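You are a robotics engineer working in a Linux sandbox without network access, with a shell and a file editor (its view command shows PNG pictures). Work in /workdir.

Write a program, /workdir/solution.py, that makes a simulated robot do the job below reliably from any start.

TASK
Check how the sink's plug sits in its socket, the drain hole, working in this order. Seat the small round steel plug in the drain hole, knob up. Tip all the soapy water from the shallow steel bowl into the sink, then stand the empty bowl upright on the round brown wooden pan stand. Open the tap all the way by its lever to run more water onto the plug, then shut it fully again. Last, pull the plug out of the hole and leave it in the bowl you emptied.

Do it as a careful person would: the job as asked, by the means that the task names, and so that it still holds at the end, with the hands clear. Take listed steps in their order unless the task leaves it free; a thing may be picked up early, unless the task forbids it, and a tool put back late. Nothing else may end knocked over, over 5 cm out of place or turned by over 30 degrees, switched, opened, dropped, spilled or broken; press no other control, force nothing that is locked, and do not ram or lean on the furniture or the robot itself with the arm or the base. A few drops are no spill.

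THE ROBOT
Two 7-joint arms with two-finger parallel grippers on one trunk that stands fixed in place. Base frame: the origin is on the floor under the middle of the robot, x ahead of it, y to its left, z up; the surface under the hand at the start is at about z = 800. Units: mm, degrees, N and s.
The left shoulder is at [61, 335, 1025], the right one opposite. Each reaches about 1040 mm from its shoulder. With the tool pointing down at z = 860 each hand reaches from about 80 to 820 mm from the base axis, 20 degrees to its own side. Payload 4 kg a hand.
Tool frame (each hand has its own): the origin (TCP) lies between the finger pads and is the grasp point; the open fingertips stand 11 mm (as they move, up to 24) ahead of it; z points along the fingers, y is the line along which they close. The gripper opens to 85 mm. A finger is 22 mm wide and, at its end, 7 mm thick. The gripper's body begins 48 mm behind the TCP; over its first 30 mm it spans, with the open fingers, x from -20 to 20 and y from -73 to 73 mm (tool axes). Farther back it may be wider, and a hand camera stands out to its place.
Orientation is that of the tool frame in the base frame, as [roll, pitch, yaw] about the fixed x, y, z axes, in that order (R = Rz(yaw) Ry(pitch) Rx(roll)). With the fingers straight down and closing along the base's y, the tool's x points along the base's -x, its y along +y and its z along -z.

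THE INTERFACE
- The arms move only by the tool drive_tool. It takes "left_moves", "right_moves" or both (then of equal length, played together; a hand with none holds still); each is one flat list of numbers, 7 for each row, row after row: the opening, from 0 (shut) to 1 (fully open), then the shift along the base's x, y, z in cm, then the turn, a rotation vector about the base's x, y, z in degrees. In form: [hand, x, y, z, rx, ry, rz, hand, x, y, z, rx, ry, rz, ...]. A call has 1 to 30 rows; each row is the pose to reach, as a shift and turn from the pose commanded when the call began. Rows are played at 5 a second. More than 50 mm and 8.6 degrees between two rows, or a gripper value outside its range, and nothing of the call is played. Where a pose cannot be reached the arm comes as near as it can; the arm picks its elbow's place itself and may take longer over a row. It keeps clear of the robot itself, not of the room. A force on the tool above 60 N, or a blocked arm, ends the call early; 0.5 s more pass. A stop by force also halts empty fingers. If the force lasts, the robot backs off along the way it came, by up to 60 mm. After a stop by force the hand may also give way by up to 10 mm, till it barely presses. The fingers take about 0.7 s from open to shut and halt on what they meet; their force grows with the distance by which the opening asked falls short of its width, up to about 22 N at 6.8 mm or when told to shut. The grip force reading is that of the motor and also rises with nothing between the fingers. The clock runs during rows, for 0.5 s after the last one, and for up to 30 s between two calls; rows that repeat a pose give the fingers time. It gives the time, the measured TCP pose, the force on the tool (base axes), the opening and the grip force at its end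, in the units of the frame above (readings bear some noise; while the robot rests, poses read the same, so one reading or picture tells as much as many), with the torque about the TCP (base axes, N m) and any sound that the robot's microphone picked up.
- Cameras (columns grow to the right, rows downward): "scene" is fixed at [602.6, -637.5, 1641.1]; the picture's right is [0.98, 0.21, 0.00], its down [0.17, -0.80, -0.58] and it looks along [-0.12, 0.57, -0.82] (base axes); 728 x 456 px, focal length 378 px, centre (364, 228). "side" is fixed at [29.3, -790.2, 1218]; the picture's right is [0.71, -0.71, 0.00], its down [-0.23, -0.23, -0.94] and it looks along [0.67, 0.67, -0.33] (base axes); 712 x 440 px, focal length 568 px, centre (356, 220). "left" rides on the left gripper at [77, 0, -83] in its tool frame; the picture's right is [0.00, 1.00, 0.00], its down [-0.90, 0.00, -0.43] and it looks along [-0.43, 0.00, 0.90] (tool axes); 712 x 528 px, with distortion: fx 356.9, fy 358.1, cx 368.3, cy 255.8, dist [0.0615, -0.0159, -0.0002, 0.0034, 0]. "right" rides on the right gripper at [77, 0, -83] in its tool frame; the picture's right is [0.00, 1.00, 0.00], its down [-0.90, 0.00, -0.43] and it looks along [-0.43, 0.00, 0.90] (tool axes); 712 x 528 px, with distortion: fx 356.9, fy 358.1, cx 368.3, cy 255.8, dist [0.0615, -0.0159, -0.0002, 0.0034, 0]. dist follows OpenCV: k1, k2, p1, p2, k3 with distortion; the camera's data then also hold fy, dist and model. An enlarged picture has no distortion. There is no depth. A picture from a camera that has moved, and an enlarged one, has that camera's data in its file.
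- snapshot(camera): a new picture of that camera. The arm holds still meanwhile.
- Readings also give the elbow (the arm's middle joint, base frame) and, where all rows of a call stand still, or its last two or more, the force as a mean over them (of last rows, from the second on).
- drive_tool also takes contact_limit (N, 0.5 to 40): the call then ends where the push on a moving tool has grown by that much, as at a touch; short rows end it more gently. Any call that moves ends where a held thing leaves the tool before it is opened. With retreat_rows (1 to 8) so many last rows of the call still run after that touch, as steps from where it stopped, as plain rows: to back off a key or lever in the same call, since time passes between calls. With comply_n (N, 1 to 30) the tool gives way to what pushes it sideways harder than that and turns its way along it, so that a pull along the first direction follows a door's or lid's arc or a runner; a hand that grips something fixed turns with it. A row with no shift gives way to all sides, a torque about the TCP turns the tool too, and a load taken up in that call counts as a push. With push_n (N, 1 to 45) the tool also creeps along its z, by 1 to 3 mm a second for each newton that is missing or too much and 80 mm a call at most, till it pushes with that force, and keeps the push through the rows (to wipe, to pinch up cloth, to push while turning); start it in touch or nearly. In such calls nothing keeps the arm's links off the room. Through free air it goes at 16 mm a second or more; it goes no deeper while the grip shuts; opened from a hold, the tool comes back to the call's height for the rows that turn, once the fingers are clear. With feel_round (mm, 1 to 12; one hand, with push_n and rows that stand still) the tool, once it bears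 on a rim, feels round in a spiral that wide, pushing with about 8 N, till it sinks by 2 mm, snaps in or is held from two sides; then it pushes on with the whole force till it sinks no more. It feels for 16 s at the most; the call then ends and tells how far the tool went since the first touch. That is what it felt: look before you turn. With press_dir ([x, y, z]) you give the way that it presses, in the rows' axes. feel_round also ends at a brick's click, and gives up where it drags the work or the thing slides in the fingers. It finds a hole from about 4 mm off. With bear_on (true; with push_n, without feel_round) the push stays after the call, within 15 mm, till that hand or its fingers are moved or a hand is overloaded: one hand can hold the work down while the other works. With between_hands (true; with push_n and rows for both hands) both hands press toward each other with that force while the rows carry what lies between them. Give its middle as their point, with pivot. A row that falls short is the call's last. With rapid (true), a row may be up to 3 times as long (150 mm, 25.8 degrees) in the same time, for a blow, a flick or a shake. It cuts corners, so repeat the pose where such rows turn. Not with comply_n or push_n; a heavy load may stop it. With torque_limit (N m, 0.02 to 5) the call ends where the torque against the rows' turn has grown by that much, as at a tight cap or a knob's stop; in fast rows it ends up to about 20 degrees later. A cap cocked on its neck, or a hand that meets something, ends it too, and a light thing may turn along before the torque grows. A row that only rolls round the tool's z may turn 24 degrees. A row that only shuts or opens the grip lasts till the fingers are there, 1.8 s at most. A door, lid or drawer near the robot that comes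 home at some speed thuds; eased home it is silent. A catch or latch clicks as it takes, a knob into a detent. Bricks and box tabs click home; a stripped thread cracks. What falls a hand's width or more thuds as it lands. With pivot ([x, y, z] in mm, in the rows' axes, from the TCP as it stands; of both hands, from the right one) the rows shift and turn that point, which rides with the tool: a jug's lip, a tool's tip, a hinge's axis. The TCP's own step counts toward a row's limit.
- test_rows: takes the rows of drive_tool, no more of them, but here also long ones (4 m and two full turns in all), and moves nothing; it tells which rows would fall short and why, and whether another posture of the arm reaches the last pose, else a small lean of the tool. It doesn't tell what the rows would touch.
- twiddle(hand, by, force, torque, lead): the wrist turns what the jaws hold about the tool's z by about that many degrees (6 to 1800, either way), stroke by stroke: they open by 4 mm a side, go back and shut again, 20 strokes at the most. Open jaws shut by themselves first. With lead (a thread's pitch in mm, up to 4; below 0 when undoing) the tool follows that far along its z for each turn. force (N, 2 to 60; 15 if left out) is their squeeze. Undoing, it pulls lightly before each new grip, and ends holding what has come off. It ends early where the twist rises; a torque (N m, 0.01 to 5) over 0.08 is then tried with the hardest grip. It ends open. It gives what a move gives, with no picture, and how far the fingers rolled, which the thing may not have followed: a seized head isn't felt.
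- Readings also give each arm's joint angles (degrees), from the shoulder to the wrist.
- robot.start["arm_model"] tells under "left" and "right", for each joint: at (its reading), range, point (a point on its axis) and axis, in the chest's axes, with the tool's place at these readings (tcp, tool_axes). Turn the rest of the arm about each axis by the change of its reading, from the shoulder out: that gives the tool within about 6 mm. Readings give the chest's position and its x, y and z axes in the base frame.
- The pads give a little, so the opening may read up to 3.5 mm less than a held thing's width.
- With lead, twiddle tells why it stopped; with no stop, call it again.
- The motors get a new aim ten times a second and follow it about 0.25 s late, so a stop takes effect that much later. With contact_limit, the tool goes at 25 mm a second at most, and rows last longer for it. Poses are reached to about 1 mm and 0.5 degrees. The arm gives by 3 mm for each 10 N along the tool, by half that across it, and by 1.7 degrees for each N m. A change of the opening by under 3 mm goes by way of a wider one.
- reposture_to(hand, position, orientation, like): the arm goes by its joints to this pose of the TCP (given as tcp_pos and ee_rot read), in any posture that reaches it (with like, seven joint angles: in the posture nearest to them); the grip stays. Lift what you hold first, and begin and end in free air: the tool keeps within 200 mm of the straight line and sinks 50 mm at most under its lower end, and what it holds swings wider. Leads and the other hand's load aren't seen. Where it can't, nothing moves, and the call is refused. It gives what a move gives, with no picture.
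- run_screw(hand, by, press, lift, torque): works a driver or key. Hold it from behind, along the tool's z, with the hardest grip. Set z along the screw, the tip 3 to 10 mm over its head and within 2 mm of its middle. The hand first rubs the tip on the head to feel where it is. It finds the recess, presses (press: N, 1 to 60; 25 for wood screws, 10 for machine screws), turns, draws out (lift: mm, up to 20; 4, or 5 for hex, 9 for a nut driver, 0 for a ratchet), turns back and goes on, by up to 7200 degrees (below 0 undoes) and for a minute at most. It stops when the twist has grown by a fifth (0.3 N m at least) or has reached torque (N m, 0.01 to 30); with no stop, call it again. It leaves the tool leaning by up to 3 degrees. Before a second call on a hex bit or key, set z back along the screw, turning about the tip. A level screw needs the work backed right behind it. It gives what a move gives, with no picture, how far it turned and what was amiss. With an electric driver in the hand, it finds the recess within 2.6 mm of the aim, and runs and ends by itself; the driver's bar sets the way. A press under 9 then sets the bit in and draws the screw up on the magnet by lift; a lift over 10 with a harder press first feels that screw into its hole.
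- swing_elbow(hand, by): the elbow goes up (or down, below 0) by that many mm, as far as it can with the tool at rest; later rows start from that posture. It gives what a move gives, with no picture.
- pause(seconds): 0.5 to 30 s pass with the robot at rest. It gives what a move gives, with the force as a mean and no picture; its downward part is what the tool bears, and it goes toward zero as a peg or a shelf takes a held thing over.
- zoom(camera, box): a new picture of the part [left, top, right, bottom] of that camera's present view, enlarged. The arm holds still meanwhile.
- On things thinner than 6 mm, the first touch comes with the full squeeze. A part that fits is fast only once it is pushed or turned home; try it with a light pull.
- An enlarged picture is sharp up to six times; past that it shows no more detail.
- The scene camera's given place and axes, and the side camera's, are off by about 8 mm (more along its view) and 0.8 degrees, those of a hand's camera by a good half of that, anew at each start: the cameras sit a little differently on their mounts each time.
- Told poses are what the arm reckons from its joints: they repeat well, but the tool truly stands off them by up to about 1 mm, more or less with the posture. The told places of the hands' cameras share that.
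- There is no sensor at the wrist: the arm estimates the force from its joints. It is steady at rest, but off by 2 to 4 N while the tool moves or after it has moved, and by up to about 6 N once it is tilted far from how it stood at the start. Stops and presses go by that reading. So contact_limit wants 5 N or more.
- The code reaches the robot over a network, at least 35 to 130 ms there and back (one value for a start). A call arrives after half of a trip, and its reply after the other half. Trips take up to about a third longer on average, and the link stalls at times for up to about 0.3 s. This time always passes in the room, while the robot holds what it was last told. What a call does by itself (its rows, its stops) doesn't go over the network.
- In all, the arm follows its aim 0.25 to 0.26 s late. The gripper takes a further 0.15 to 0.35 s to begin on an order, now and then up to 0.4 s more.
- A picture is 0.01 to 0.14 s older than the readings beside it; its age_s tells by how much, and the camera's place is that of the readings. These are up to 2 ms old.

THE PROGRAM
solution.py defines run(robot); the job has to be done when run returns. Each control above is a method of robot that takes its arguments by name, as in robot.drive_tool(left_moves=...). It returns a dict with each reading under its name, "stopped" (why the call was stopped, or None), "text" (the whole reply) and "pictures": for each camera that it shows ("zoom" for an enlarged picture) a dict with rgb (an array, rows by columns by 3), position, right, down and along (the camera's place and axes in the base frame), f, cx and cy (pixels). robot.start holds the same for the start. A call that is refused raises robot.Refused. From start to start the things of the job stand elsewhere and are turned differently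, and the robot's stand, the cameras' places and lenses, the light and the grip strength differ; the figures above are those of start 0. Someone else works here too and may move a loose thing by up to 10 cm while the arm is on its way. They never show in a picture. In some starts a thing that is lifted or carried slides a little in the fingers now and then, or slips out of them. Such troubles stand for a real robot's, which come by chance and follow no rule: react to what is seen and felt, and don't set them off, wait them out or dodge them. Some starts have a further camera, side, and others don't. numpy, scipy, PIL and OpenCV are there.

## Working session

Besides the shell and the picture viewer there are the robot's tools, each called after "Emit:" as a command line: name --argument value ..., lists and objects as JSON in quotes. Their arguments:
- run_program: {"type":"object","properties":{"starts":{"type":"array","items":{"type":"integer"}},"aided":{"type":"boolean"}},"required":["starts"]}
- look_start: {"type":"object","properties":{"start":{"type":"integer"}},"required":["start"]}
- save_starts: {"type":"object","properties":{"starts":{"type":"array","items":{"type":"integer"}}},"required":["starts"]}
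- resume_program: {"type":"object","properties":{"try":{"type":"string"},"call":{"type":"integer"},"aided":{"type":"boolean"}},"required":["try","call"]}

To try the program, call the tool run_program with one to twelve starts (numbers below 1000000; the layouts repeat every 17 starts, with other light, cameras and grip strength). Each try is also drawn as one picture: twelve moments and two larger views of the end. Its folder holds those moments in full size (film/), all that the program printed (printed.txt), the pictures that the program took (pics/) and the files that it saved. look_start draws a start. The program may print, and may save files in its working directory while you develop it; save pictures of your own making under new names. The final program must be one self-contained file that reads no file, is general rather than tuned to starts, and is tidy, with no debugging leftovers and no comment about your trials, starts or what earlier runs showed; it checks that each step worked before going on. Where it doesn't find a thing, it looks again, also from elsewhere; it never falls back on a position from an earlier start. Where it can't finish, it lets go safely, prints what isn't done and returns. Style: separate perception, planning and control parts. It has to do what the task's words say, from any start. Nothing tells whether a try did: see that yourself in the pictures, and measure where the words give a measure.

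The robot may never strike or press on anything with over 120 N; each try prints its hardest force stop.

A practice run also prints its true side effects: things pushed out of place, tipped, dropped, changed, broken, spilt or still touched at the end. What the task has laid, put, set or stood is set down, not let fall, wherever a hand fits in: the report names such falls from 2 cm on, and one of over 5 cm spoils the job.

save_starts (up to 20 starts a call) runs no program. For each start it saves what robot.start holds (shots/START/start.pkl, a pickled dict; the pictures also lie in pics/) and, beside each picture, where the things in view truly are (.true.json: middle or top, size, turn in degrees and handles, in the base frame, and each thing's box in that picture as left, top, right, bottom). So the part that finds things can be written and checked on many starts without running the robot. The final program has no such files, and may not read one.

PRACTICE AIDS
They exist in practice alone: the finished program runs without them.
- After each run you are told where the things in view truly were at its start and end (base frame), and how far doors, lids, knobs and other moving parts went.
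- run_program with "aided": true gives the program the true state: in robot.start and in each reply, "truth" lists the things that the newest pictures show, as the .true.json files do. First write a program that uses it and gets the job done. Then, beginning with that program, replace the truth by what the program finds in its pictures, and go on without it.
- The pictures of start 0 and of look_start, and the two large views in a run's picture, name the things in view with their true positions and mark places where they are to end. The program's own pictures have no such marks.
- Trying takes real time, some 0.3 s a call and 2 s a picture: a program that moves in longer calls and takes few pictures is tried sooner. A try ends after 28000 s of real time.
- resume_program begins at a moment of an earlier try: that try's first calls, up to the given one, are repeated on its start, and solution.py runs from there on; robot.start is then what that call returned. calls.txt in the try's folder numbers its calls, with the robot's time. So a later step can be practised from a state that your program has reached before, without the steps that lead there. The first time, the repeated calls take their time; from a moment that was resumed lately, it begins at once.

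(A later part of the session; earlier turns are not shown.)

```bash
cd /workdir; cat src/0_head.py; cat src/4_job.py
```

```text
"""Sink plug check: seat the plug, tip the bowl out, run the tap, put the plug in the bowl.

Parts: geometry helpers, perception (pictures -> places), planning (places -> poses that
the arms can follow), control (poses -> robot calls) and the job itself.
Lengths are in mm and angles in degrees, in the robot's base frame unless said otherwise.
"""
import copy
from dataclasses import dataclass
from itertools import chain, cycle, product

import cv2
import numpy as np
from scipy.optimize import least_squares
from scipy.spatial.transform import Rotation

# ======================================================================================
# Sizes of the things
# ======================================================================================

COUNTER_Z = 800.0                       # nominal height; the sink survey refines it

# The sink with its tap, in the sink's frame: origin on the drain, x towards the wall.
SINK_DEPTH = 170.0
SINK_RIM = (255.0, 268.0)               # half sizes of the outer edge
BASIN_MIDDLE_X, BASIN_HALF = -34.0, (185.0, 229.0)
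DRAIN_RING_R, DRAIN_FLANGE_R = 28.5, 45.5
LEVER_PIVOT = np.array([205.0, -46.0, 222.0])
LEVER_HANDLE = np.array([205.0, -65.0, 306.0])
LEVER_SPLAY = 3.5                       # the rod leans away from the spout by this angle
LEVER_TRAVEL = 40.0
SPOUT_OUTLET = np.array([15.0, 0.0, 390.0])
SPOUT_ARC_R, SPOUT_ARC_Z = 95.0, 422.0
COUNTER_FRONT_X, BACK_WALL_X, SIDE_WALL_Y = -335.0, 273.0, 487.0
SHELF_CORNER = np.array([80.0, -490.0, 690.0])
NEXT_COUNTER = ((-540.0, 70.0), (-680.0, 330.0))    # beyond each y, things may stand this tall

PLUG_R, PLUG_TOP_R, PLUG_H = 33.5, 27.0, 9.0
KNOB_R, KNOB_Z, KNOB_TOP = 10.0, 22.5, 27.0
HOLE_R, HOLE_Z = 4.8, 7.7               # the hole in the plug's hollow underside
ON_KNOB, SLOPING = 180.0, 139.0         # tilts at which an overturned plug comes to rest
BOWL_R, BOWL_FOOT_R, BOWL_H, BOWL_FLOOR = 82.0, 72.0, 59.0, 4.0
BOWL_FLARE = 8.0
STAND_R, STAND_H = 72.0, 13.0
BOTTLE_R, BOTTLE_H = 46.0, 225.0

HANDS = ("left", "right")
FULL_OPENING = 85.0
UP = np.array([0.0, 0.0, 1.0])


class Trouble(Exception):
    """A step cannot be done or did not work."""


# ======================================================================================
# Geometry helpers
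# ======================================================================================

def turn(x=0.0, y=0.0, z=0.0):
    """Rotation matrix of a rotation vector."""
    return cv2.Rodrigues(np.radians([float(x), float(y), float(z)]))[0]


def turn_between(a, b):
    """Rotation vector that takes orientation a to orientation b."""
    return Rotation.from_matrix(b @ a.T).as_rotvec(degrees=True)


def length(v):
    return float(np.linalg.norm(v))


def flat_distance(a, b):
    return length((np.asarray(a) - b)[:2])


def beyond(places, middle, radius):
    """Which of the places lie outside an upright cylinder."""
    return np.linalg.norm((places - middle)[:, :2], axis=1) > radius


@dataclass(frozen=True, eq=False)
class Pose:
    p: np.ndarray
    R: np.ndarray

    def __matmul__(self, other):
        return Pose(self.to_world(other.p), self.R @ other.R)

    def to_world(self, points):
        return np.asarray(points, float) @ self.R.T + self.p

    def to_local(self, points):
        return (np.asarray(points, float) - self.p) @ self.R

    def shifted(self, shift):
        return Pose(self.p + shift, self.R)

    def raised(self, height):
        return self.shifted(UP * height)

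    def turned(self, rotation, pivot):
        return Pose(pivot + rotation @ (self.p - pivot), rotation @ self.R)

    def towards(self, other, share):
        return Pose(self.p + (other.p - self.p) * share,
                    turn(*(turn_between(self.R, other.R) * share)) @ self.R)


LANDING, TOUCH, LEVER_STOP = 5.0, 8.0, 15.0     # N at which a guarded move ends


@dataclass(frozen=True)
class Hold:
    """How the fingers take a thing."""
    name: str
    opening: float
    least: float                        # widths between which they hold it
    most: float
    short: float                        # how far short of the grip pose they may come to bear
    shut: float = 0.0                   # the width they are told to close to; closing, they reach farther ahead


KNOB = Hold("plug", 44.0, 14.0, 26.0, 4.0)
RIM = Hold("bowl", 36.0, 2.0, 14.0, 14.0)
DISC = Hold("plug", FULL_OPENING, 58.0, 72.0, 4.0, shut=54.0)
ROD = Hold("lever", 40.0, 7.0, 17.0, 4.0)


class Hands:
    """Moves that are rehearsed first and checked afterwards, and the care for what is held."""

    def __init__(self, robot):
        link = Link(robot)
        self.arms = {hand: Arm(link, hand) for hand in HANDS}
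        self.room = Room(sink_pose([620.0, 0.0, COUNTER_Z - SINK_DEPTH, 0.0]))
        self.planner = Planner(self.arms, self.room)
        self.active = None              # the arm that is away from its rest pose
        self.held, self.trail = None, []
        self.dropped = set()            # things that have slipped out, and may lie any way up

    def arm_for(self, place):
        return self.arms["left" if self.room.sink.to_local(place)[1] > 0.0 else "right"]

    def both(self, first):
        return [first, *(arm for arm in self.arms.values() if arm is not first)]

    def move(self, arm, waypoints, speed=180.0, turn_rate=38.0, ignore=()):
        if not self.planner.is_clear(arm, waypoints, ignore):
            self.planner.note_dead_end()
            raise Trouble("the way ahead is not clear")
        if self.held:
            self.trail += [arm.pose, *waypoints[:-1]]
        stopped = arm.glide(waypoints, speed, turn_rate)
        self.check_hold(arm)
        if stopped or length(arm.pose.p - waypoints[-1].p) > 10.0:
            self.planner.note_dead_end()
            raise Trouble(f"the {arm.hand} arm fell short ({stopped})")

    def creep(self, arm, waypoints, force):
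        """Take what is held slowly along a way. True if it ended early, at this change of the force on the hand."""
        self.trail.append(arm.pose)
        stopped = arm.press(waypoints, force)
        self.check_hold(arm)
        return stopped

    def choose(self, arm, options, way_of, ignore=()):
        try:
            return self.planner.choose(arm, options, way_of, ignore)
        except Trouble:
            self.planner.note_dead_end()
            raise

    def move_by_best(self, arm, options, way_of, legs, ignore=(), **pace):
        """Choose among ways, and go the first legs of it. Returns the option."""
        option = self.choose(arm, options, way_of, ignore)
        self.move(arm, way_of(option)[:legs], ignore=ignore, **pace)
        return option

    def swing(self, arm, options, way_of, ignore=()):
        """Choose among ways, and swing the empty hand to where it begins. Returns the option."""
        option, start, joints = self.planner.choose_with_posture(arm, options, way_of, ignore)
        stopped = arm.swing(start, joints)
        if stopped:
            raise Trouble(f"the {arm.hand} arm fell short ({stopped})")
        return option

    def set_out(self, arm, options, way_of, ignore=()):
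        """Swing an arm out to work; the other one rests meanwhile."""
        if self.active not in (None, arm):
            self.rest(self.active)
        try:
            return self.swing(arm, options, way_of, ignore)
        except Trouble:
            if self.active is None:
                raise
            self.rest(arm)
            return self.swing(arm, options, way_of, ignore)
        finally:
            self.active = arm

    def rest_pose(self, arm):
        """High beside the basin, the camera looking down on that side of the counter."""
        return camera_over(self.room.sink.to_world([-70.0, arm.side * 290.0, SINK_DEPTH]), 440.0, -arm.side * 5.0)

    def rest(self, arm):
        """Go to the rest pose, first backing out of wherever the hand is if need be."""
        goal = self.rest_pose(arm)
        if length(arm.pose.p - goal.p) > 5.0 or length(turn_between(arm.pose.R, goal.R)) > 2.0:
            for attempt in range(6):
                try:
                    self.swing(arm, [goal], lambda pose: [pose])
                    break
                except Trouble:
                    self.back_off(arm, attempt)
            else:
                raise Trouble(f"the {arm.hand} arm cannot get clear")
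        if arm.width < FULL_OPENING - 5.0:
            arm.grip(FULL_OPENING)
        if self.active is arm:
            self.active = None

    def back_off(self, arm, attempt=0):
        """Draw the hand a little into free room; each further attempt prefers another direction."""
        pose = arm.pose
        back, front, aside = -pose.R[:, 2], np.array([-1.0, 0.0, 0.0]), np.array([0.0, arm.side, 0.0])
        ways = [70.0 * way / length(way) for way in (UP, back, front, back + aside, aside, UP + aside)]
        self.move_by_best(arm, np.roll(range(len(ways)), -attempt), lambda k: [pose.shifted(ways[k])], 1,
                          ignore=("bowl",), speed=100.0)

    def take(self, arm, grip, hold):
        """Creep to a grip pose and close the fingers on a thing."""
        if not self.planner.is_clear(arm, [grip], ignore=(hold.name,)):
            self.planner.note_dead_end()
            raise Trouble(f"the way to the {hold.name} is not clear")
        if arm.press([grip], TOUCH + 2.0) and length(arm.pose.p - grip.p) > hold.short:
            raise Trouble(f"the fingers met something on their way to the {hold.name}")
        arm.grip(hold.shut)
        if not hold.least < arm.width < hold.most:
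            arm.grip(hold.opening)
            raise Trouble(f"the fingers missed the {hold.name}")
        self.held, self.trail = hold, []

    def check_hold(self, arm):
        if self.held and arm.width < self.held.least:
            name = self.held.name
            self.dropped.add(name)
            self.release(arm)
            raise Trouble(f"the {name} slipped out of the fingers")

    def release(self, arm):
        hold, self.held = self.held, None
        arm.grip(hold.opening)

    def set_down(self, arm, grip):
        """Lower what is held until it bears, and let go. It may have slid down in the fingers."""
        touched_at = np.inf
        for _ in range(4):
            touched = self.creep(arm, [grip.raised(-18.0)], TOUCH)
            height = arm.pose.p[2] - grip.p[2]
            if not touched:
                raise Trouble(f"there is nothing under the {self.held.name}")
            if height < 4.0 or height > touched_at - 2.0:
                break
            touched_at = height
        self.release(arm)

    def clear_away(self):
        """Take what is held back to where it came from, let go, and rest the arm."""
        arm = self.active
        if arm is None:
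            return
        if self.held in (KNOB, DISC, RIM) and self.trail:
            home, *trail = self.trail
            passed = int(np.argmin([length(pose.p - arm.pose.p) for pose in trail])) + 1 if trail else 0
            if passed:
                arm.glide(trail[:passed][::-1], 80.0, 20.0)
            arm.press([Pose(arm.pose.p, home.R).raised(-300.0)], TOUCH)
        if self.held:
            self.release(arm)
        self.back_off(arm)
        self.rest(arm)


# ======================================================================================
# The job
# ======================================================================================

ATTEMPTS = 10
SEATED = 2.0                            # how near the plug is brought to the drain's middle
ON_STAND = 14.0                         # how far the bowl may be from its place on the stand
FULL_SAG, EMPTY_SAG = 5.0, 3.5          # how far the bowl hangs down from the fingers, in degrees
HANGING_WEIGHT = 3.5                    # N; a full bowl that weighs less on the hand rests on something
WATER_WEIGHT = 2.0                      # N; the least that the tipped bowl should have lost


class Job:
    """The steps. Each looks at how things stand, acts, and raises Trouble unless it worked."""

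    def __init__(self, robot):
        self.hands = Hands(robot)
        self.arms, self.room = self.hands.arms, self.hands.room
        self.sink_views = [(hand, View(robot.start["pictures"][hand], NO_SHIFT, arm.pose, arm.width))
                           for hand, arm in self.arms.items()]
        self.survey_headings = cycle((53.0, 45.0, 61.0))
        self.bowl = self.bowl_home = self.stand = self.bottle = None
        self.bowl_is_empty = self.bowl_is_set = self.tap_was_open = False
        self.lever_angle = 0.0

    @property
    def sink(self):
        return self.room.sink

    # ---- looking around ----

    def survey(self):
        """Find the sink, and by it how the hands' cameras sit."""
        self.place_sink_roughly()
        for arm in self.arms.values():
            self.hands.rest(arm)
            self.sink_views.append((arm.hand, arm.look()))
        if not self.place_sink_roughly():
            raise Trouble("the sink is nowhere to be seen")
        finger_views, heading = [], next(self.survey_headings)
        for arm in self.arms.values():
            self.hands.set_out(arm, headings_near(-arm.side * heading, 15.0),
                               lambda h: [camera_over(self.sink.p, 440.0, h, lean=45.0)])
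            finger_views.append((arm.hand, arm.look()))
            self.hands.rest(arm)
        self.sink_views += finger_views
        result = survey_sink(self.sink_views, finger_views, self.sink.p)
        if result is None:
            raise Trouble("the pictures of the sink do not agree")
        self.room.sink, mounts = result
        for hand, arm in self.arms.items():
            arm.mount = mounts[hand]

    def place_sink_roughly(self):
        drain = rough_sink([view for _, view in self.sink_views[-4:]])
        if drain is not None:
            self.room.sink = sink_pose([*drain, 0.0])
        return drain is not None

    def rest_view(self, arm):
        self.hands.rest(arm)
        view = arm.look()
        bottle = bottle_on_counter(view, self.sink)
        if bottle is not None:
            self.bottle = bottle
            self.room.put("bottle", bottle, BOTTLE_R, BOTTLE_H)
        return view

    def rest_views(self, arm):
        yield self.rest_view(arm)

    def views_over(self, arm, places, height=400.0):
        """Views from above these places, as far as the arm gets there."""
        for place in places:
            try:
                self.hands.set_out(arm, headings_near(0.0, 90.0, 30.0), lambda h: [camera_over(place, height, h)])
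            except Trouble:
                continue
            yield arm.look()

    def counter_views(self, arm):
        spots = [(-230.0, 330.0, SINK_DEPTH), (60.0, 340.0, SINK_DEPTH), (-80.0, 440.0, SINK_DEPTH)]
        return self.views_over(arm, self.sink.to_world(np.array(spots) * [1, arm.side, 1]))

    def basin_views(self, arm):
        spots = [(-150.0, 130.0, 0.0), (0.0, 160.0, 0.0), (-110.0, 20.0, 0.0)]
< truncated lines 371-432 >
...t if it is moved, and lift it by its knob.

        onward gives, from the way down, the poses that are to follow. Returns the way down.
        """
        for _ in range(4):
            facing = bearing(plug - arm.model.shoulder) - 5.0 * arm.side
            options = [(heading, slant) for heading in headings_near(facing, 165.0) for slant in (1.0, 0.0)]
            option = self.hands.set_out(arm, options, lambda o: plug_way(plug, *o) + onward(plug_way(plug, *o)))
            far, near, *_ = plug_way(plug, *option)
            arm.opening = KNOB.opening
            self.hands.move(arm, [near])
            view = arm.look()
            overturned, seen = self.spot_overturned(view, places_around(plug, 28.0, 3.5)), self.spot_plug(view)
            if overturned is None and seen is not None and length(seen - plug) < 12.0:
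                return self.lift_plug(arm, seen, option)
            self.hands.move(arm, [far])
            if overturned is not None:
                self.turn_plug(overturned)
                raise Trouble("the plug lay overturned, and had to be turned first")
            if seen is None:
                self.hands.planner.note_dead_end()
                seen = self.glimpse_plug(arm.look())
            if seen is None:
                break
            plug = seen
        raise Trouble("the plug is no longer where it was")

    def lift_plug(self, arm, plug, option):
        way = plug_way(plug, *option)
        self.hands.move(arm, [way[2]], speed=90.0)
        self.hands.take(arm, way[3], KNOB)
        self.hands.dropped.discard(KNOB.name)
        self.hands.move(arm, [way[2]], speed=50.0)
        return way

    def seat_plug(self):
        plug = self.look_for("plug", self.glimpse_plug, self.arms["left"],
                             self.rest_views, self.drain_views, self.counter_views, self.basin_views)
        arm, aim = self.hands.arm_for(plug), self.sink.p
        headings, first = self.drain_headings(arm), 2 if in_basin(self.sink, plug) else 0

        def onward(way):
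            least_turn = min(headings, key=lambda h: length(turn_between(way[2].R, hand_axes(h, PLUG_LEAN))))
            return [way[2], *plug_way(aim, least_turn, 1.0)[first:]]

        self.take_plug(arm, plug, onward)
        heading = self.hands.move_by_best(arm, headings, lambda h: plug_way(aim, h, 1.0)[first:], -1, speed=150.0)
        across = turn(z=heading)[:, 1]
        for tolerance in (SEATED, SEATED, 1.5 * SEATED, 2.0 * SEATED):
            far, near, above, grip = plug_way(aim, heading, 1.0)
            self.hands.move(arm, [grip.raised(LIFT_HEIGHT)], speed=50.0)
            self.hands.set_down(arm, grip)
            self.hands.move(arm, [above, near], speed=90.0)
            view = arm.look()
            plug, drain = plug_on_drain(view, self.sink), drain_middle(view, self.sink)
            if plug is None:
                raise Trouble("the plug is not on the drain")
            if flat_distance(plug, drain) < tolerance:
                self.hands.move(arm, [far])
                return self.hands.rest(arm)
            # The closing fingers centre the plug across, whatever the camera says.
            aim = drain + across * np.dot(aim - plug, across)
            self.lift_plug(arm, plug, (heading, 1.0))
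        raise Trouble("the plug does not come to sit in the middle of the drain")

    def keep_plug_seated(self):
        if drain_state(self.rest_view(self.arms["left"]), self.sink) == "open":
            self.seat_plug()

    def stow_plug(self):
        self.place_bowl()
        arm = self.hands.arm_for(self.bowl)
        plug = self.look_for("plug", self.glimpse_plug, arm,
                             self.drain_views, self.rest_views, self.bowl_views, self.basin_views, self.counter_views)
        legs = 3 if in_basin(self.sink, plug) else 1
        way = self.take_plug(arm, plug, lambda down: down[-2::-1][:legs])
        way_up = way[-2::-1][:legs]
        if legs > 1 and arm.side * self.sink.to_local(plug)[1] < -15.0:
            way_up += past_the_spout(self.sink, arm.side, way_up[-1])
        heading = self.hands.move_by_best(arm, headings_near(-10.0 * arm.side, 90.0),
                                          lambda h: way_up + way_into_bowl(way_up[-1], self.bowl, h), -1, speed=160.0)
        bowl = bowl_at(arm.look(), places_around(self.bowl, 130.0, 5.0))
        if bowl is not None:
            self.note_bowl(bowl)
        _, above, grip = way_into_bowl(arm.pose, self.bowl, heading)
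        self.hands.move(arm, [above, grip.raised(LIFT_HEIGHT)], speed=100.0)
        self.hands.set_down(arm, grip)
        self.hands.move(arm, [grip.raised(140.0)], speed=120.0)
        if plug_in_bowl(arm.look(), self.bowl) is None:
            raise Trouble("the plug is not in the bowl")

    # ---- the bowl ----

    def spot_bowl(self, view):
        return bowl_anywhere(view, self.sink, self.stand)

    def note_bowl(self, bowl):
        self.bowl = bowl
        self.room.put("bowl", bowl, BOWL_R, BOWL_H, hollow=True)

    def find_bowl(self):
        self.note_bowl(self.look_for("bowl", self.spot_bowl, self.arms["right"],
                                     self.rest_views, self.bowl_views, self.counter_views, self.basin_views))
        if in_basin(self.sink, self.bowl):
            self.bowl_is_empty = False
        elif self.bowl_home is None:
            self.bowl_home = self.bowl

    def find_stand(self):
        """Look for the stand, unless the bowl covers the place where it was seen."""
        arm = self.hands.arm_for(self.bowl)
        if self.stand is not None and flat_distance(self.stand, self.bowl) < BOWL_R + STAND_R:
            self.check_stand(self.rest_view(arm))
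        else:
            self.stand = self.look_for("stand", lambda view: stand_at(view, counter_places(self.sink, 5.0)), arm,
                                       self.rest_views, self.counter_views)

    def check_stand(self, view):
        stand = stand_beside_bowl(view, self.sink, self.bowl)
        if stand is not None and flat_distance(stand, self.stand) > ON_STAND:
            self.stand = stand

    def take_bowl(self, arm, sag, onward):
        """Go to the bowl, following it if it is moved, and lift it by its wall.

        onward gives, from the heading of the grip, the poses that are to follow. Returns that heading.
        """
        def whole_way(heading):
            way = bowl_way(self.bowl, heading, arm.side, float(in_basin(self.sink, self.bowl)))
            return [*way, way[-1].raised(BOWL_LIFT), *onward(heading)]

        for _ in range(4):
            first = -arm.side * (20.0 if self.bowl_is_empty else 75.0)
            heading = self.hands.set_out(arm, headings_near(first, 165.0), whole_way, ignore=("bowl",))
            planned, high = self.bowl, arm.pose
            arm.opening = RIM.opening
            self.hands.move(arm, whole_way(heading)[1:2])
            seen = self.spot_bowl(arm.look())
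            if seen is not None and length(seen - planned) < 15.0:
                self.note_bowl(seen)
                heading = self.hands.move_by_best(arm, headings_near(heading, 45.0), lambda h: whole_way(h)[2:], 1,
                                                  ignore=("bowl",), speed=90.0)
                self.hands.take(arm, bowl_grip(seen, heading, arm.side), RIM)
                self.room.remove("bowl")
                self.bowl_is_set = False
                self.hands.move(arm, [bowl_grip(seen, heading, arm.side, sag).raised(BOWL_LIFT)], 20.0, 6.0)
                return heading
            self.hands.move(arm, [high], ignore=("bowl",))
            seen = self.spot_bowl(arm.look()) if seen is None else seen
            if seen is None:
                break
            self.note_bowl(seen)
        raise Trouble("the bowl is no longer where it was")

    def put_bowl(self, arm, place, sag, height, headings):
        """Carry the held bowl low to a place, set it down and look at it. Returns the view."""
        def way_of(heading):
            grip = bowl_grip(place, heading, arm.side, sag)
            above = grip.raised(height)
            return [arm.pose.raised(max(above.p[2] - arm.pose.p[2], 0.0)), above, grip]

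        heading = self.hands.move_by_best(arm, headings, way_of, -1, speed=130.0, turn_rate=30.0)
        self.hands.set_down(arm, way_of(heading)[-1])
        self.note_bowl(place)
        self.hands.move(arm, [arm.pose.raised(160.0)], speed=100.0, ignore=("bowl",))
        view = arm.look()
        bowl = self.spot_bowl(view)
        if bowl is None:
            raise Trouble("the bowl does not stand where it was set")
        self.note_bowl(bowl)
        return view

    def fetch_bowl_from_basin(self):
        """Bring a bowl that fell into the basin back to its first place on the counter."""
        arm = self.hands.arm_for(self.bowl_home)

        def way_out(heading):
            return [bowl_grip(foot, heading, arm.side, FULL_SAG)
                    for foot in way_out_of_basin(self.sink, arm.side, self.bowl)]

        heading = self.take_bowl(arm, FULL_SAG, way_out)
        self.hands.move(arm, way_out(heading), speed=120.0)
        self.put_bowl(arm, self.bowl_home, FULL_SAG, CARRY_HEIGHT, headings_near(heading, 90.0))

    def carry_full_bowl(self, arm, goal):
        """Creep to a pose. A bowl that slides down on to the counter is let go there, not dragged along."""
        for _ in range(6):
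            if not self.hands.creep(arm, low_way(arm.pose, goal, self.stand, arm.side, FULL_SAG), LANDING):
                return
            if arm.weigh() < HANGING_WEIGHT:
                break
        foot = bowl_under(arm.pose, arm.side, FULL_SAG)
        drop = UP * (self.stand[2] - foot[2])
        self.hands.set_down(arm, arm.pose.shifted(drop))
        self.note_bowl(foot + drop)
        raise Trouble("the bowl no longer hangs free")

    def pour(self, arm):
        """Lift the bowl and tip it out over the basin; it should come back lighter."""
        def way_of(x):
            return pour_way(self.sink, self.stand, arm.side, x, FULL_SAG)

        self.take_bowl(arm, FULL_SAG, lambda _: way_of(POUR_PLACES[0]))
        way = way_of(self.hands.choose(arm, POUR_PLACES, way_of))
        self.carry_full_bowl(arm, way[0])
        full = arm.weigh()
        for _ in range(2):
            self.hands.move(arm, way[1:], turn_rate=27.0)
            arm.weigh(1.0)
            self.hands.move(arm, [pose.raised(12.0) for pose in way[-2::-1]])
            if full - arm.weigh() > WATER_WEIGHT:
                break
        self.bowl_is_empty = True

    def place_bowl(self):
        """See to it that the bowl is empty and stands on the stand."""
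        for _ in range(4):
            self.find_bowl()
            if in_basin(self.sink, self.bowl) and self.bowl_home is not None:
                self.fetch_bowl_from_basin()
            self.find_stand()
            arm, place = self.hands.arm_for(self.bowl), bowl_place(self.sink, self.stand)
            if self.bowl_is_set and flat_distance(self.bowl, place) < ON_STAND:
                return
            if self.bowl_is_empty:
                self.take_bowl(arm, EMPTY_SAG, lambda _: [])
            else:
                self.keep_plug_seated()
                self.pour(arm)
            view = self.put_bowl(arm, place, EMPTY_SAG, STAND_CLEARANCE, headings_near(-20.0 * arm.side, 90.0))
            self.check_stand(view)
            self.bowl_is_set = True
        raise Trouble("the bowl does not come to stand on the middle of the stand")

    # ---- the tap ----

    def run_tap(self):
        arm, watcher = self.arms["right"], self.arms["left"]

        def way_of(heading):
            grip = lever_grip(self.sink, heading, self.lever_angle)
            return ([grip.shifted(-grip.R[:, 2] * back) for back in (130.0, 35.0, 0.0)]
                    + [lever_grip(self.sink, heading, angle) for angle in (20.0, 45.0, 20.0, 0.0)])

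        if not self.tap_was_open:
            self.keep_plug_seated()
        heading = self.hands.set_out(arm, [35.0, 40.0, 30.0, 25.0, 20.0], way_of)
        arm.opening = ROD.opening
        _, near, grip, *_ = way_of(heading)
        self.hands.move(arm, [near], speed=110.0)
        self.hands.take(arm, grip, ROD)
        try:
            if not self.tap_was_open:
                self.tap_was_open = self.turn_lever(arm, heading, LEVER_TRAVEL)
            running = stream_fit(watcher.look(), self.sink)
        finally:
            is_shut = self.hands.held is ROD and self.turn_lever(arm, heading, 0.0)
        self.hands.release(arm)
        self.hands.move(arm, [arm.pose.shifted(-arm.pose.R[:, 2] * 130.0)], speed=90.0)
        self.hands.rest(arm)
        if not self.tap_was_open:
            raise Trouble("the lever did not go all the way")
        if not is_shut or stream_fit(watcher.look(), self.sink) > max(0.6 * running, 0.3):
            raise Trouble("the tap is not shut")

    def turn_lever(self, arm, heading, goal):
        """Turn the held lever against its stop at this end. True if it got there.

        The stop is felt or, with a weak grip, shows by the hand getting well ahead of the rod.
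        """
        sign = 1.0 if goal > 0.0 else -1.0
        shut = lever_grip(self.sink, heading, 0.0)

        def hand_angle():
            return -float((self.sink.R.T @ turn_between(shut.R, arm.pose.R))[1])

        def arc(end):
            return [lever_grip(self.sink, heading, angle) for angle in np.linspace(hand_angle(), end, 6)[1:]]

        try:
            self.hands.move(arm, arc(goal - 2.0 * sign), turn_rate=28.0)
            for _ in range(3):
                touched = arm.press(arc(goal + 12.0 * sign), LEVER_STOP)
                self.hands.check_hold(arm)
                if sign * (hand_angle() - goal) > (1.0 if touched else 10.0):
                    return True
            return False
        finally:
            self.lever_angle = float(np.clip(hand_angle() - 3.0 * sign, 0.0, LEVER_TRAVEL))


def run(robot):
    job = Job(robot)
    steps = [("find the sink", job.survey),
             ("seat the plug in the drain", job.seat_plug),
             ("tip the bowl out and stand it on the pan stand", job.place_bowl),
             ("open the tap fully and shut it again", job.run_tap),
             ("pull the plug and leave it in the bowl", job.stow_plug),
             ("leave the bowl on the pan stand, the hands clear", job.place_bowl)]
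    failures = 0
    while steps and failures < ATTEMPTS:
        name, step = steps[0]
        try:
            step()
        except Trouble as trouble:
            failures += 1
            print(f"Trouble in the step '{name}': {trouble}")
            try:
                job.hands.clear_away()
            except Trouble as further:
                print(f"While getting clear: {further}")
        else:
            steps, failures = steps[1:], 0
    print("Not done: " + "; ".join(name for name, _ in steps) if steps else "The job is done.")
```

```bash
cd /workdir; sed -n 258,330p src/4_job.py; cat src/3_control.py
```

```text
    def counter_views(self, arm):
        spots = [(-230.0, 330.0, SINK_DEPTH), (60.0, 340.0, SINK_DEPTH), (-80.0, 440.0, SINK_DEPTH)]
        return self.views_over(arm, self.sink.to_world(np.array(spots) * [1, arm.side, 1]))

    def basin_views(self, arm):
        spots = [(-150.0, 130.0, 0.0), (0.0, 160.0, 0.0), (-110.0, 20.0, 0.0)]
        return self.views_over(arm, self.sink.to_world(np.array(spots) * [1, arm.side, 1]))

    def drain_views(self, arm):
        self.hands.set_out(arm, self.drain_headings(arm), lambda heading: plug_way(self.sink.p, heading, 1.0))
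        yield arm.look()

    def bowl_views(self, arm):
        return self.views_over(arm, [] if self.bowl is None else [self.bowl], 290.0)

    def drain_headings(self, arm):
        return headings_near(bearing(self.sink.p - arm.model.shoulder) - 5.0 * arm.side, 30.0, 10.0)

    def look_for(self, name, find, first_arm, *sources):
        """Go through these kinds of views, with one hand and then with the other, until a thing is found."""
        for arm in self.hands.both(first_arm):
            for view in chain.from_iterable(source(arm) for source in sources):
                place = find(view)
                if place is not None:
                    return place
        raise Trouble(f"the {name} is nowhere to be seen")

    # ---- the plug ----

    def spot_plug(self, view):
        plug = plug_anywhere(view, self.sink, self.bowl if self.bowl_is_empty else None, self.bottle)
        under_water = self.tap_was_open and is_close(view, self.sink.p)
        if plug is None and under_water and drain_state(view, self.sink) == "covered":
            return self.sink.p          # soapy water hides the plug, and stands only while the plug is in
        return plug

    def spot_overturned(self, view, places):
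        return overturned_plug(view, places) if KNOB.name in self.hands.dropped else None

    def glimpse_plug(self, view):
        """Where the plug lies, whichever way up; or None."""
        plug = self.spot_plug(view)
        if plug is not None:
            return plug
        overturned = self.spot_overturned(view, landing_places(self.sink, self.bowl if self.bowl_is_empty else None))
        return None if overturned is None else overturned.place

    def turn_plug(self, plug):
        """Right an overturned plug or, where no hand gets at it for that, lay it down handier."""
        for grips_of, arm in product((righting_grips, laying_grips), self.hands.both(self.hands.arm_for(plug.place))):
            try:
                grips = self.hands.set_out(arm, list(grips_of(self.sink, arm.side, plug)),
                                           lambda pair: turnover_way(self.sink, arm.side, *pair))
                break
            except Trouble:
                continue
        else:
            raise Trouble("the plug lies overturned where no hand gets at it")
        _, above, start, lifted, *across, end = turnover_way(self.sink, arm.side, *grips)
        arm.opening = DISC.opening
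        self.hands.move(arm, [above], speed=110.0)
        self.hands.take(arm, start, DISC)
        self.hands.move(arm, [lifted], speed=50.0)
        self.hands.move(arm, across, speed=130.0)
        self.hands.set_down(arm, end)

    def take_plug(self, arm, plug, onward):
        """Go to the plug, following it if it is moved, and lift it by its knob.

        onward gives, from the way down, the poses that are to follow. Returns the way down.
        """
        for _ in range(4):
            facing = bearing(plug - arm.model.shoulder) - 5.0 * arm.side


# ======================================================================================
# Control
# ======================================================================================

ROWS_PER_SECOND, MAX_ROWS = 5, 30
JOINT_SPEED = 42.0                      # faster than this, the robot swings the elbow as it likes
SWING_STEP = 28.0                       # longer moves by the joints do not keep to a straight course


class Link:
    """The robot, with its latest readings."""

    def __init__(self, robot):
        self.robot = robot
        self.readings = dict(robot.start)

    def call(self, tool, **arguments):
        try:
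            reply = getattr(self.robot, tool)(**arguments)
        except self.robot.Refused as refusal:
            raise Trouble(f"{tool} was refused: {refusal}") from refusal
        self.readings.update(reply)
        return reply


class Arm:
    """Smooth moves, guarded moves, the grip and the camera of one arm."""

    def __init__(self, link, hand):
        self.link, self.hand = link, hand
        self.side = 1.0 if hand == "left" else -1.0
        self.model = Kinematics(link.robot.start, hand)
        self.opening = min(self.width, FULL_OPENING)
        self.mount = NO_SHIFT

    def _read(self, name):
        return np.array(self.link.readings[f"{self.hand}_{name}"], float)

    @property
    def pose(self):
        return Pose(self._read("tcp_pos"),
                    Rotation.from_euler("xyz", self._read("ee_rot"), degrees=True).as_matrix())

    @property
    def joints(self):
        return self._read("joint angles")

    @property
    def width(self):
        return float(self._read("grip_width"))

    def look(self):
        picture = self.link.call("snapshot", camera=self.hand)["pictures"][self.hand]
        return View(picture, self.mount, self.pose, self.width)

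    def weigh(self, seconds=1.0):
        """The downward force on the resting tool."""
        self.link.call("pause", seconds=seconds)
        return -float(self._read("wrist_force")[2])

    def play(self, poses, **options):
        """One row for each pose. Returns why the robot stopped early, or None."""
        for first in range(0, len(poses), MAX_ROWS):
            start, rows = self.pose, []
            for pose in poses[first:first + MAX_ROWS]:
                rows += [self.opening / FULL_OPENING, *((pose.p - start.p) / 10.0), *turn_between(start.R, pose.R)]
            reply = self.link.call("drive_tool", **{f"{self.hand}_moves": [float(v) for v in rows]}, **options)
            if reply["stopped"]:
                return reply["stopped"]
        return None

    def glide(self, waypoints, speed, turn_rate):
        """Move through waypoints, easing in and out. Returns why it stopped early, or None."""
        poses = [self.pose, *subdivide(self.pose, waypoints, 15.0, 3.5)]
        spans = np.array([max(length(b.p - a.p) / speed, length(turn_between(a.R, b.R)) / turn_rate, 1e-3)
                          for a, b in zip(poses, poses[1:])])
        postures = self.model.follow(self.joints, poses)
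        if postures is not None:
            spans = np.maximum(spans, np.abs(np.diff(postures, axis=0)).max(axis=1) / JOINT_SPEED)
        marks = np.r_[0.0, np.cumsum(spans)]
        count = max(2, int(np.ceil(marks[-1] * ROWS_PER_SECOND * np.pi / 2.0)))
        legs = int(np.ceil(count / (MAX_ROWS - 1)))
        eased = (1.0 - np.cos(np.linspace(0.0, np.pi, int(np.ceil(count / legs)) + 1)[1:])) / 2.0
        for leg in range(legs):
            rows = []
            for moment in marks[-1] * (leg + eased) / legs:
                k = min(int(np.searchsorted(marks, moment)), len(spans)) - 1
                rows.append(poses[k].towards(poses[k + 1], (moment - marks[k]) / spans[k]))
            stopped = self.play(rows + rows[-1:])
            if stopped:
                return stopped
        return None

    def press(self, waypoints, force):
        """Creep through waypoints until something pushes back. True if it was stopped."""
        return self.play(subdivide(self.pose, waypoints, 3.5, 2.0), contact_limit=force) is not None

    def grip(self, opening):
        self.opening = opening
        self.play([self.pose])

    def swing(self, pose, joints):
        """Go to a pose along a straight course of the joints. Returns why it stopped early, or None."""
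        count = int(np.ceil(max(np.abs(joints - self.joints).max(), 1.0) / SWING_STEP))
        postures = np.linspace(self.joints, joints, count + 1)[1:]
        for posture, goal in zip(postures, [self.model.forward(q)[0] for q in postures[:-1]] + [pose]):
            angles = Rotation.from_matrix(goal.R).as_euler("xyz", degrees=True)
            stopped = self.link.call("reposture_to", hand=self.hand, position=goal.p.tolist(),
                                     orientation=angles.tolist(), like=posture.tolist())["stopped"]
            if stopped:
                return stopped
        return None
```

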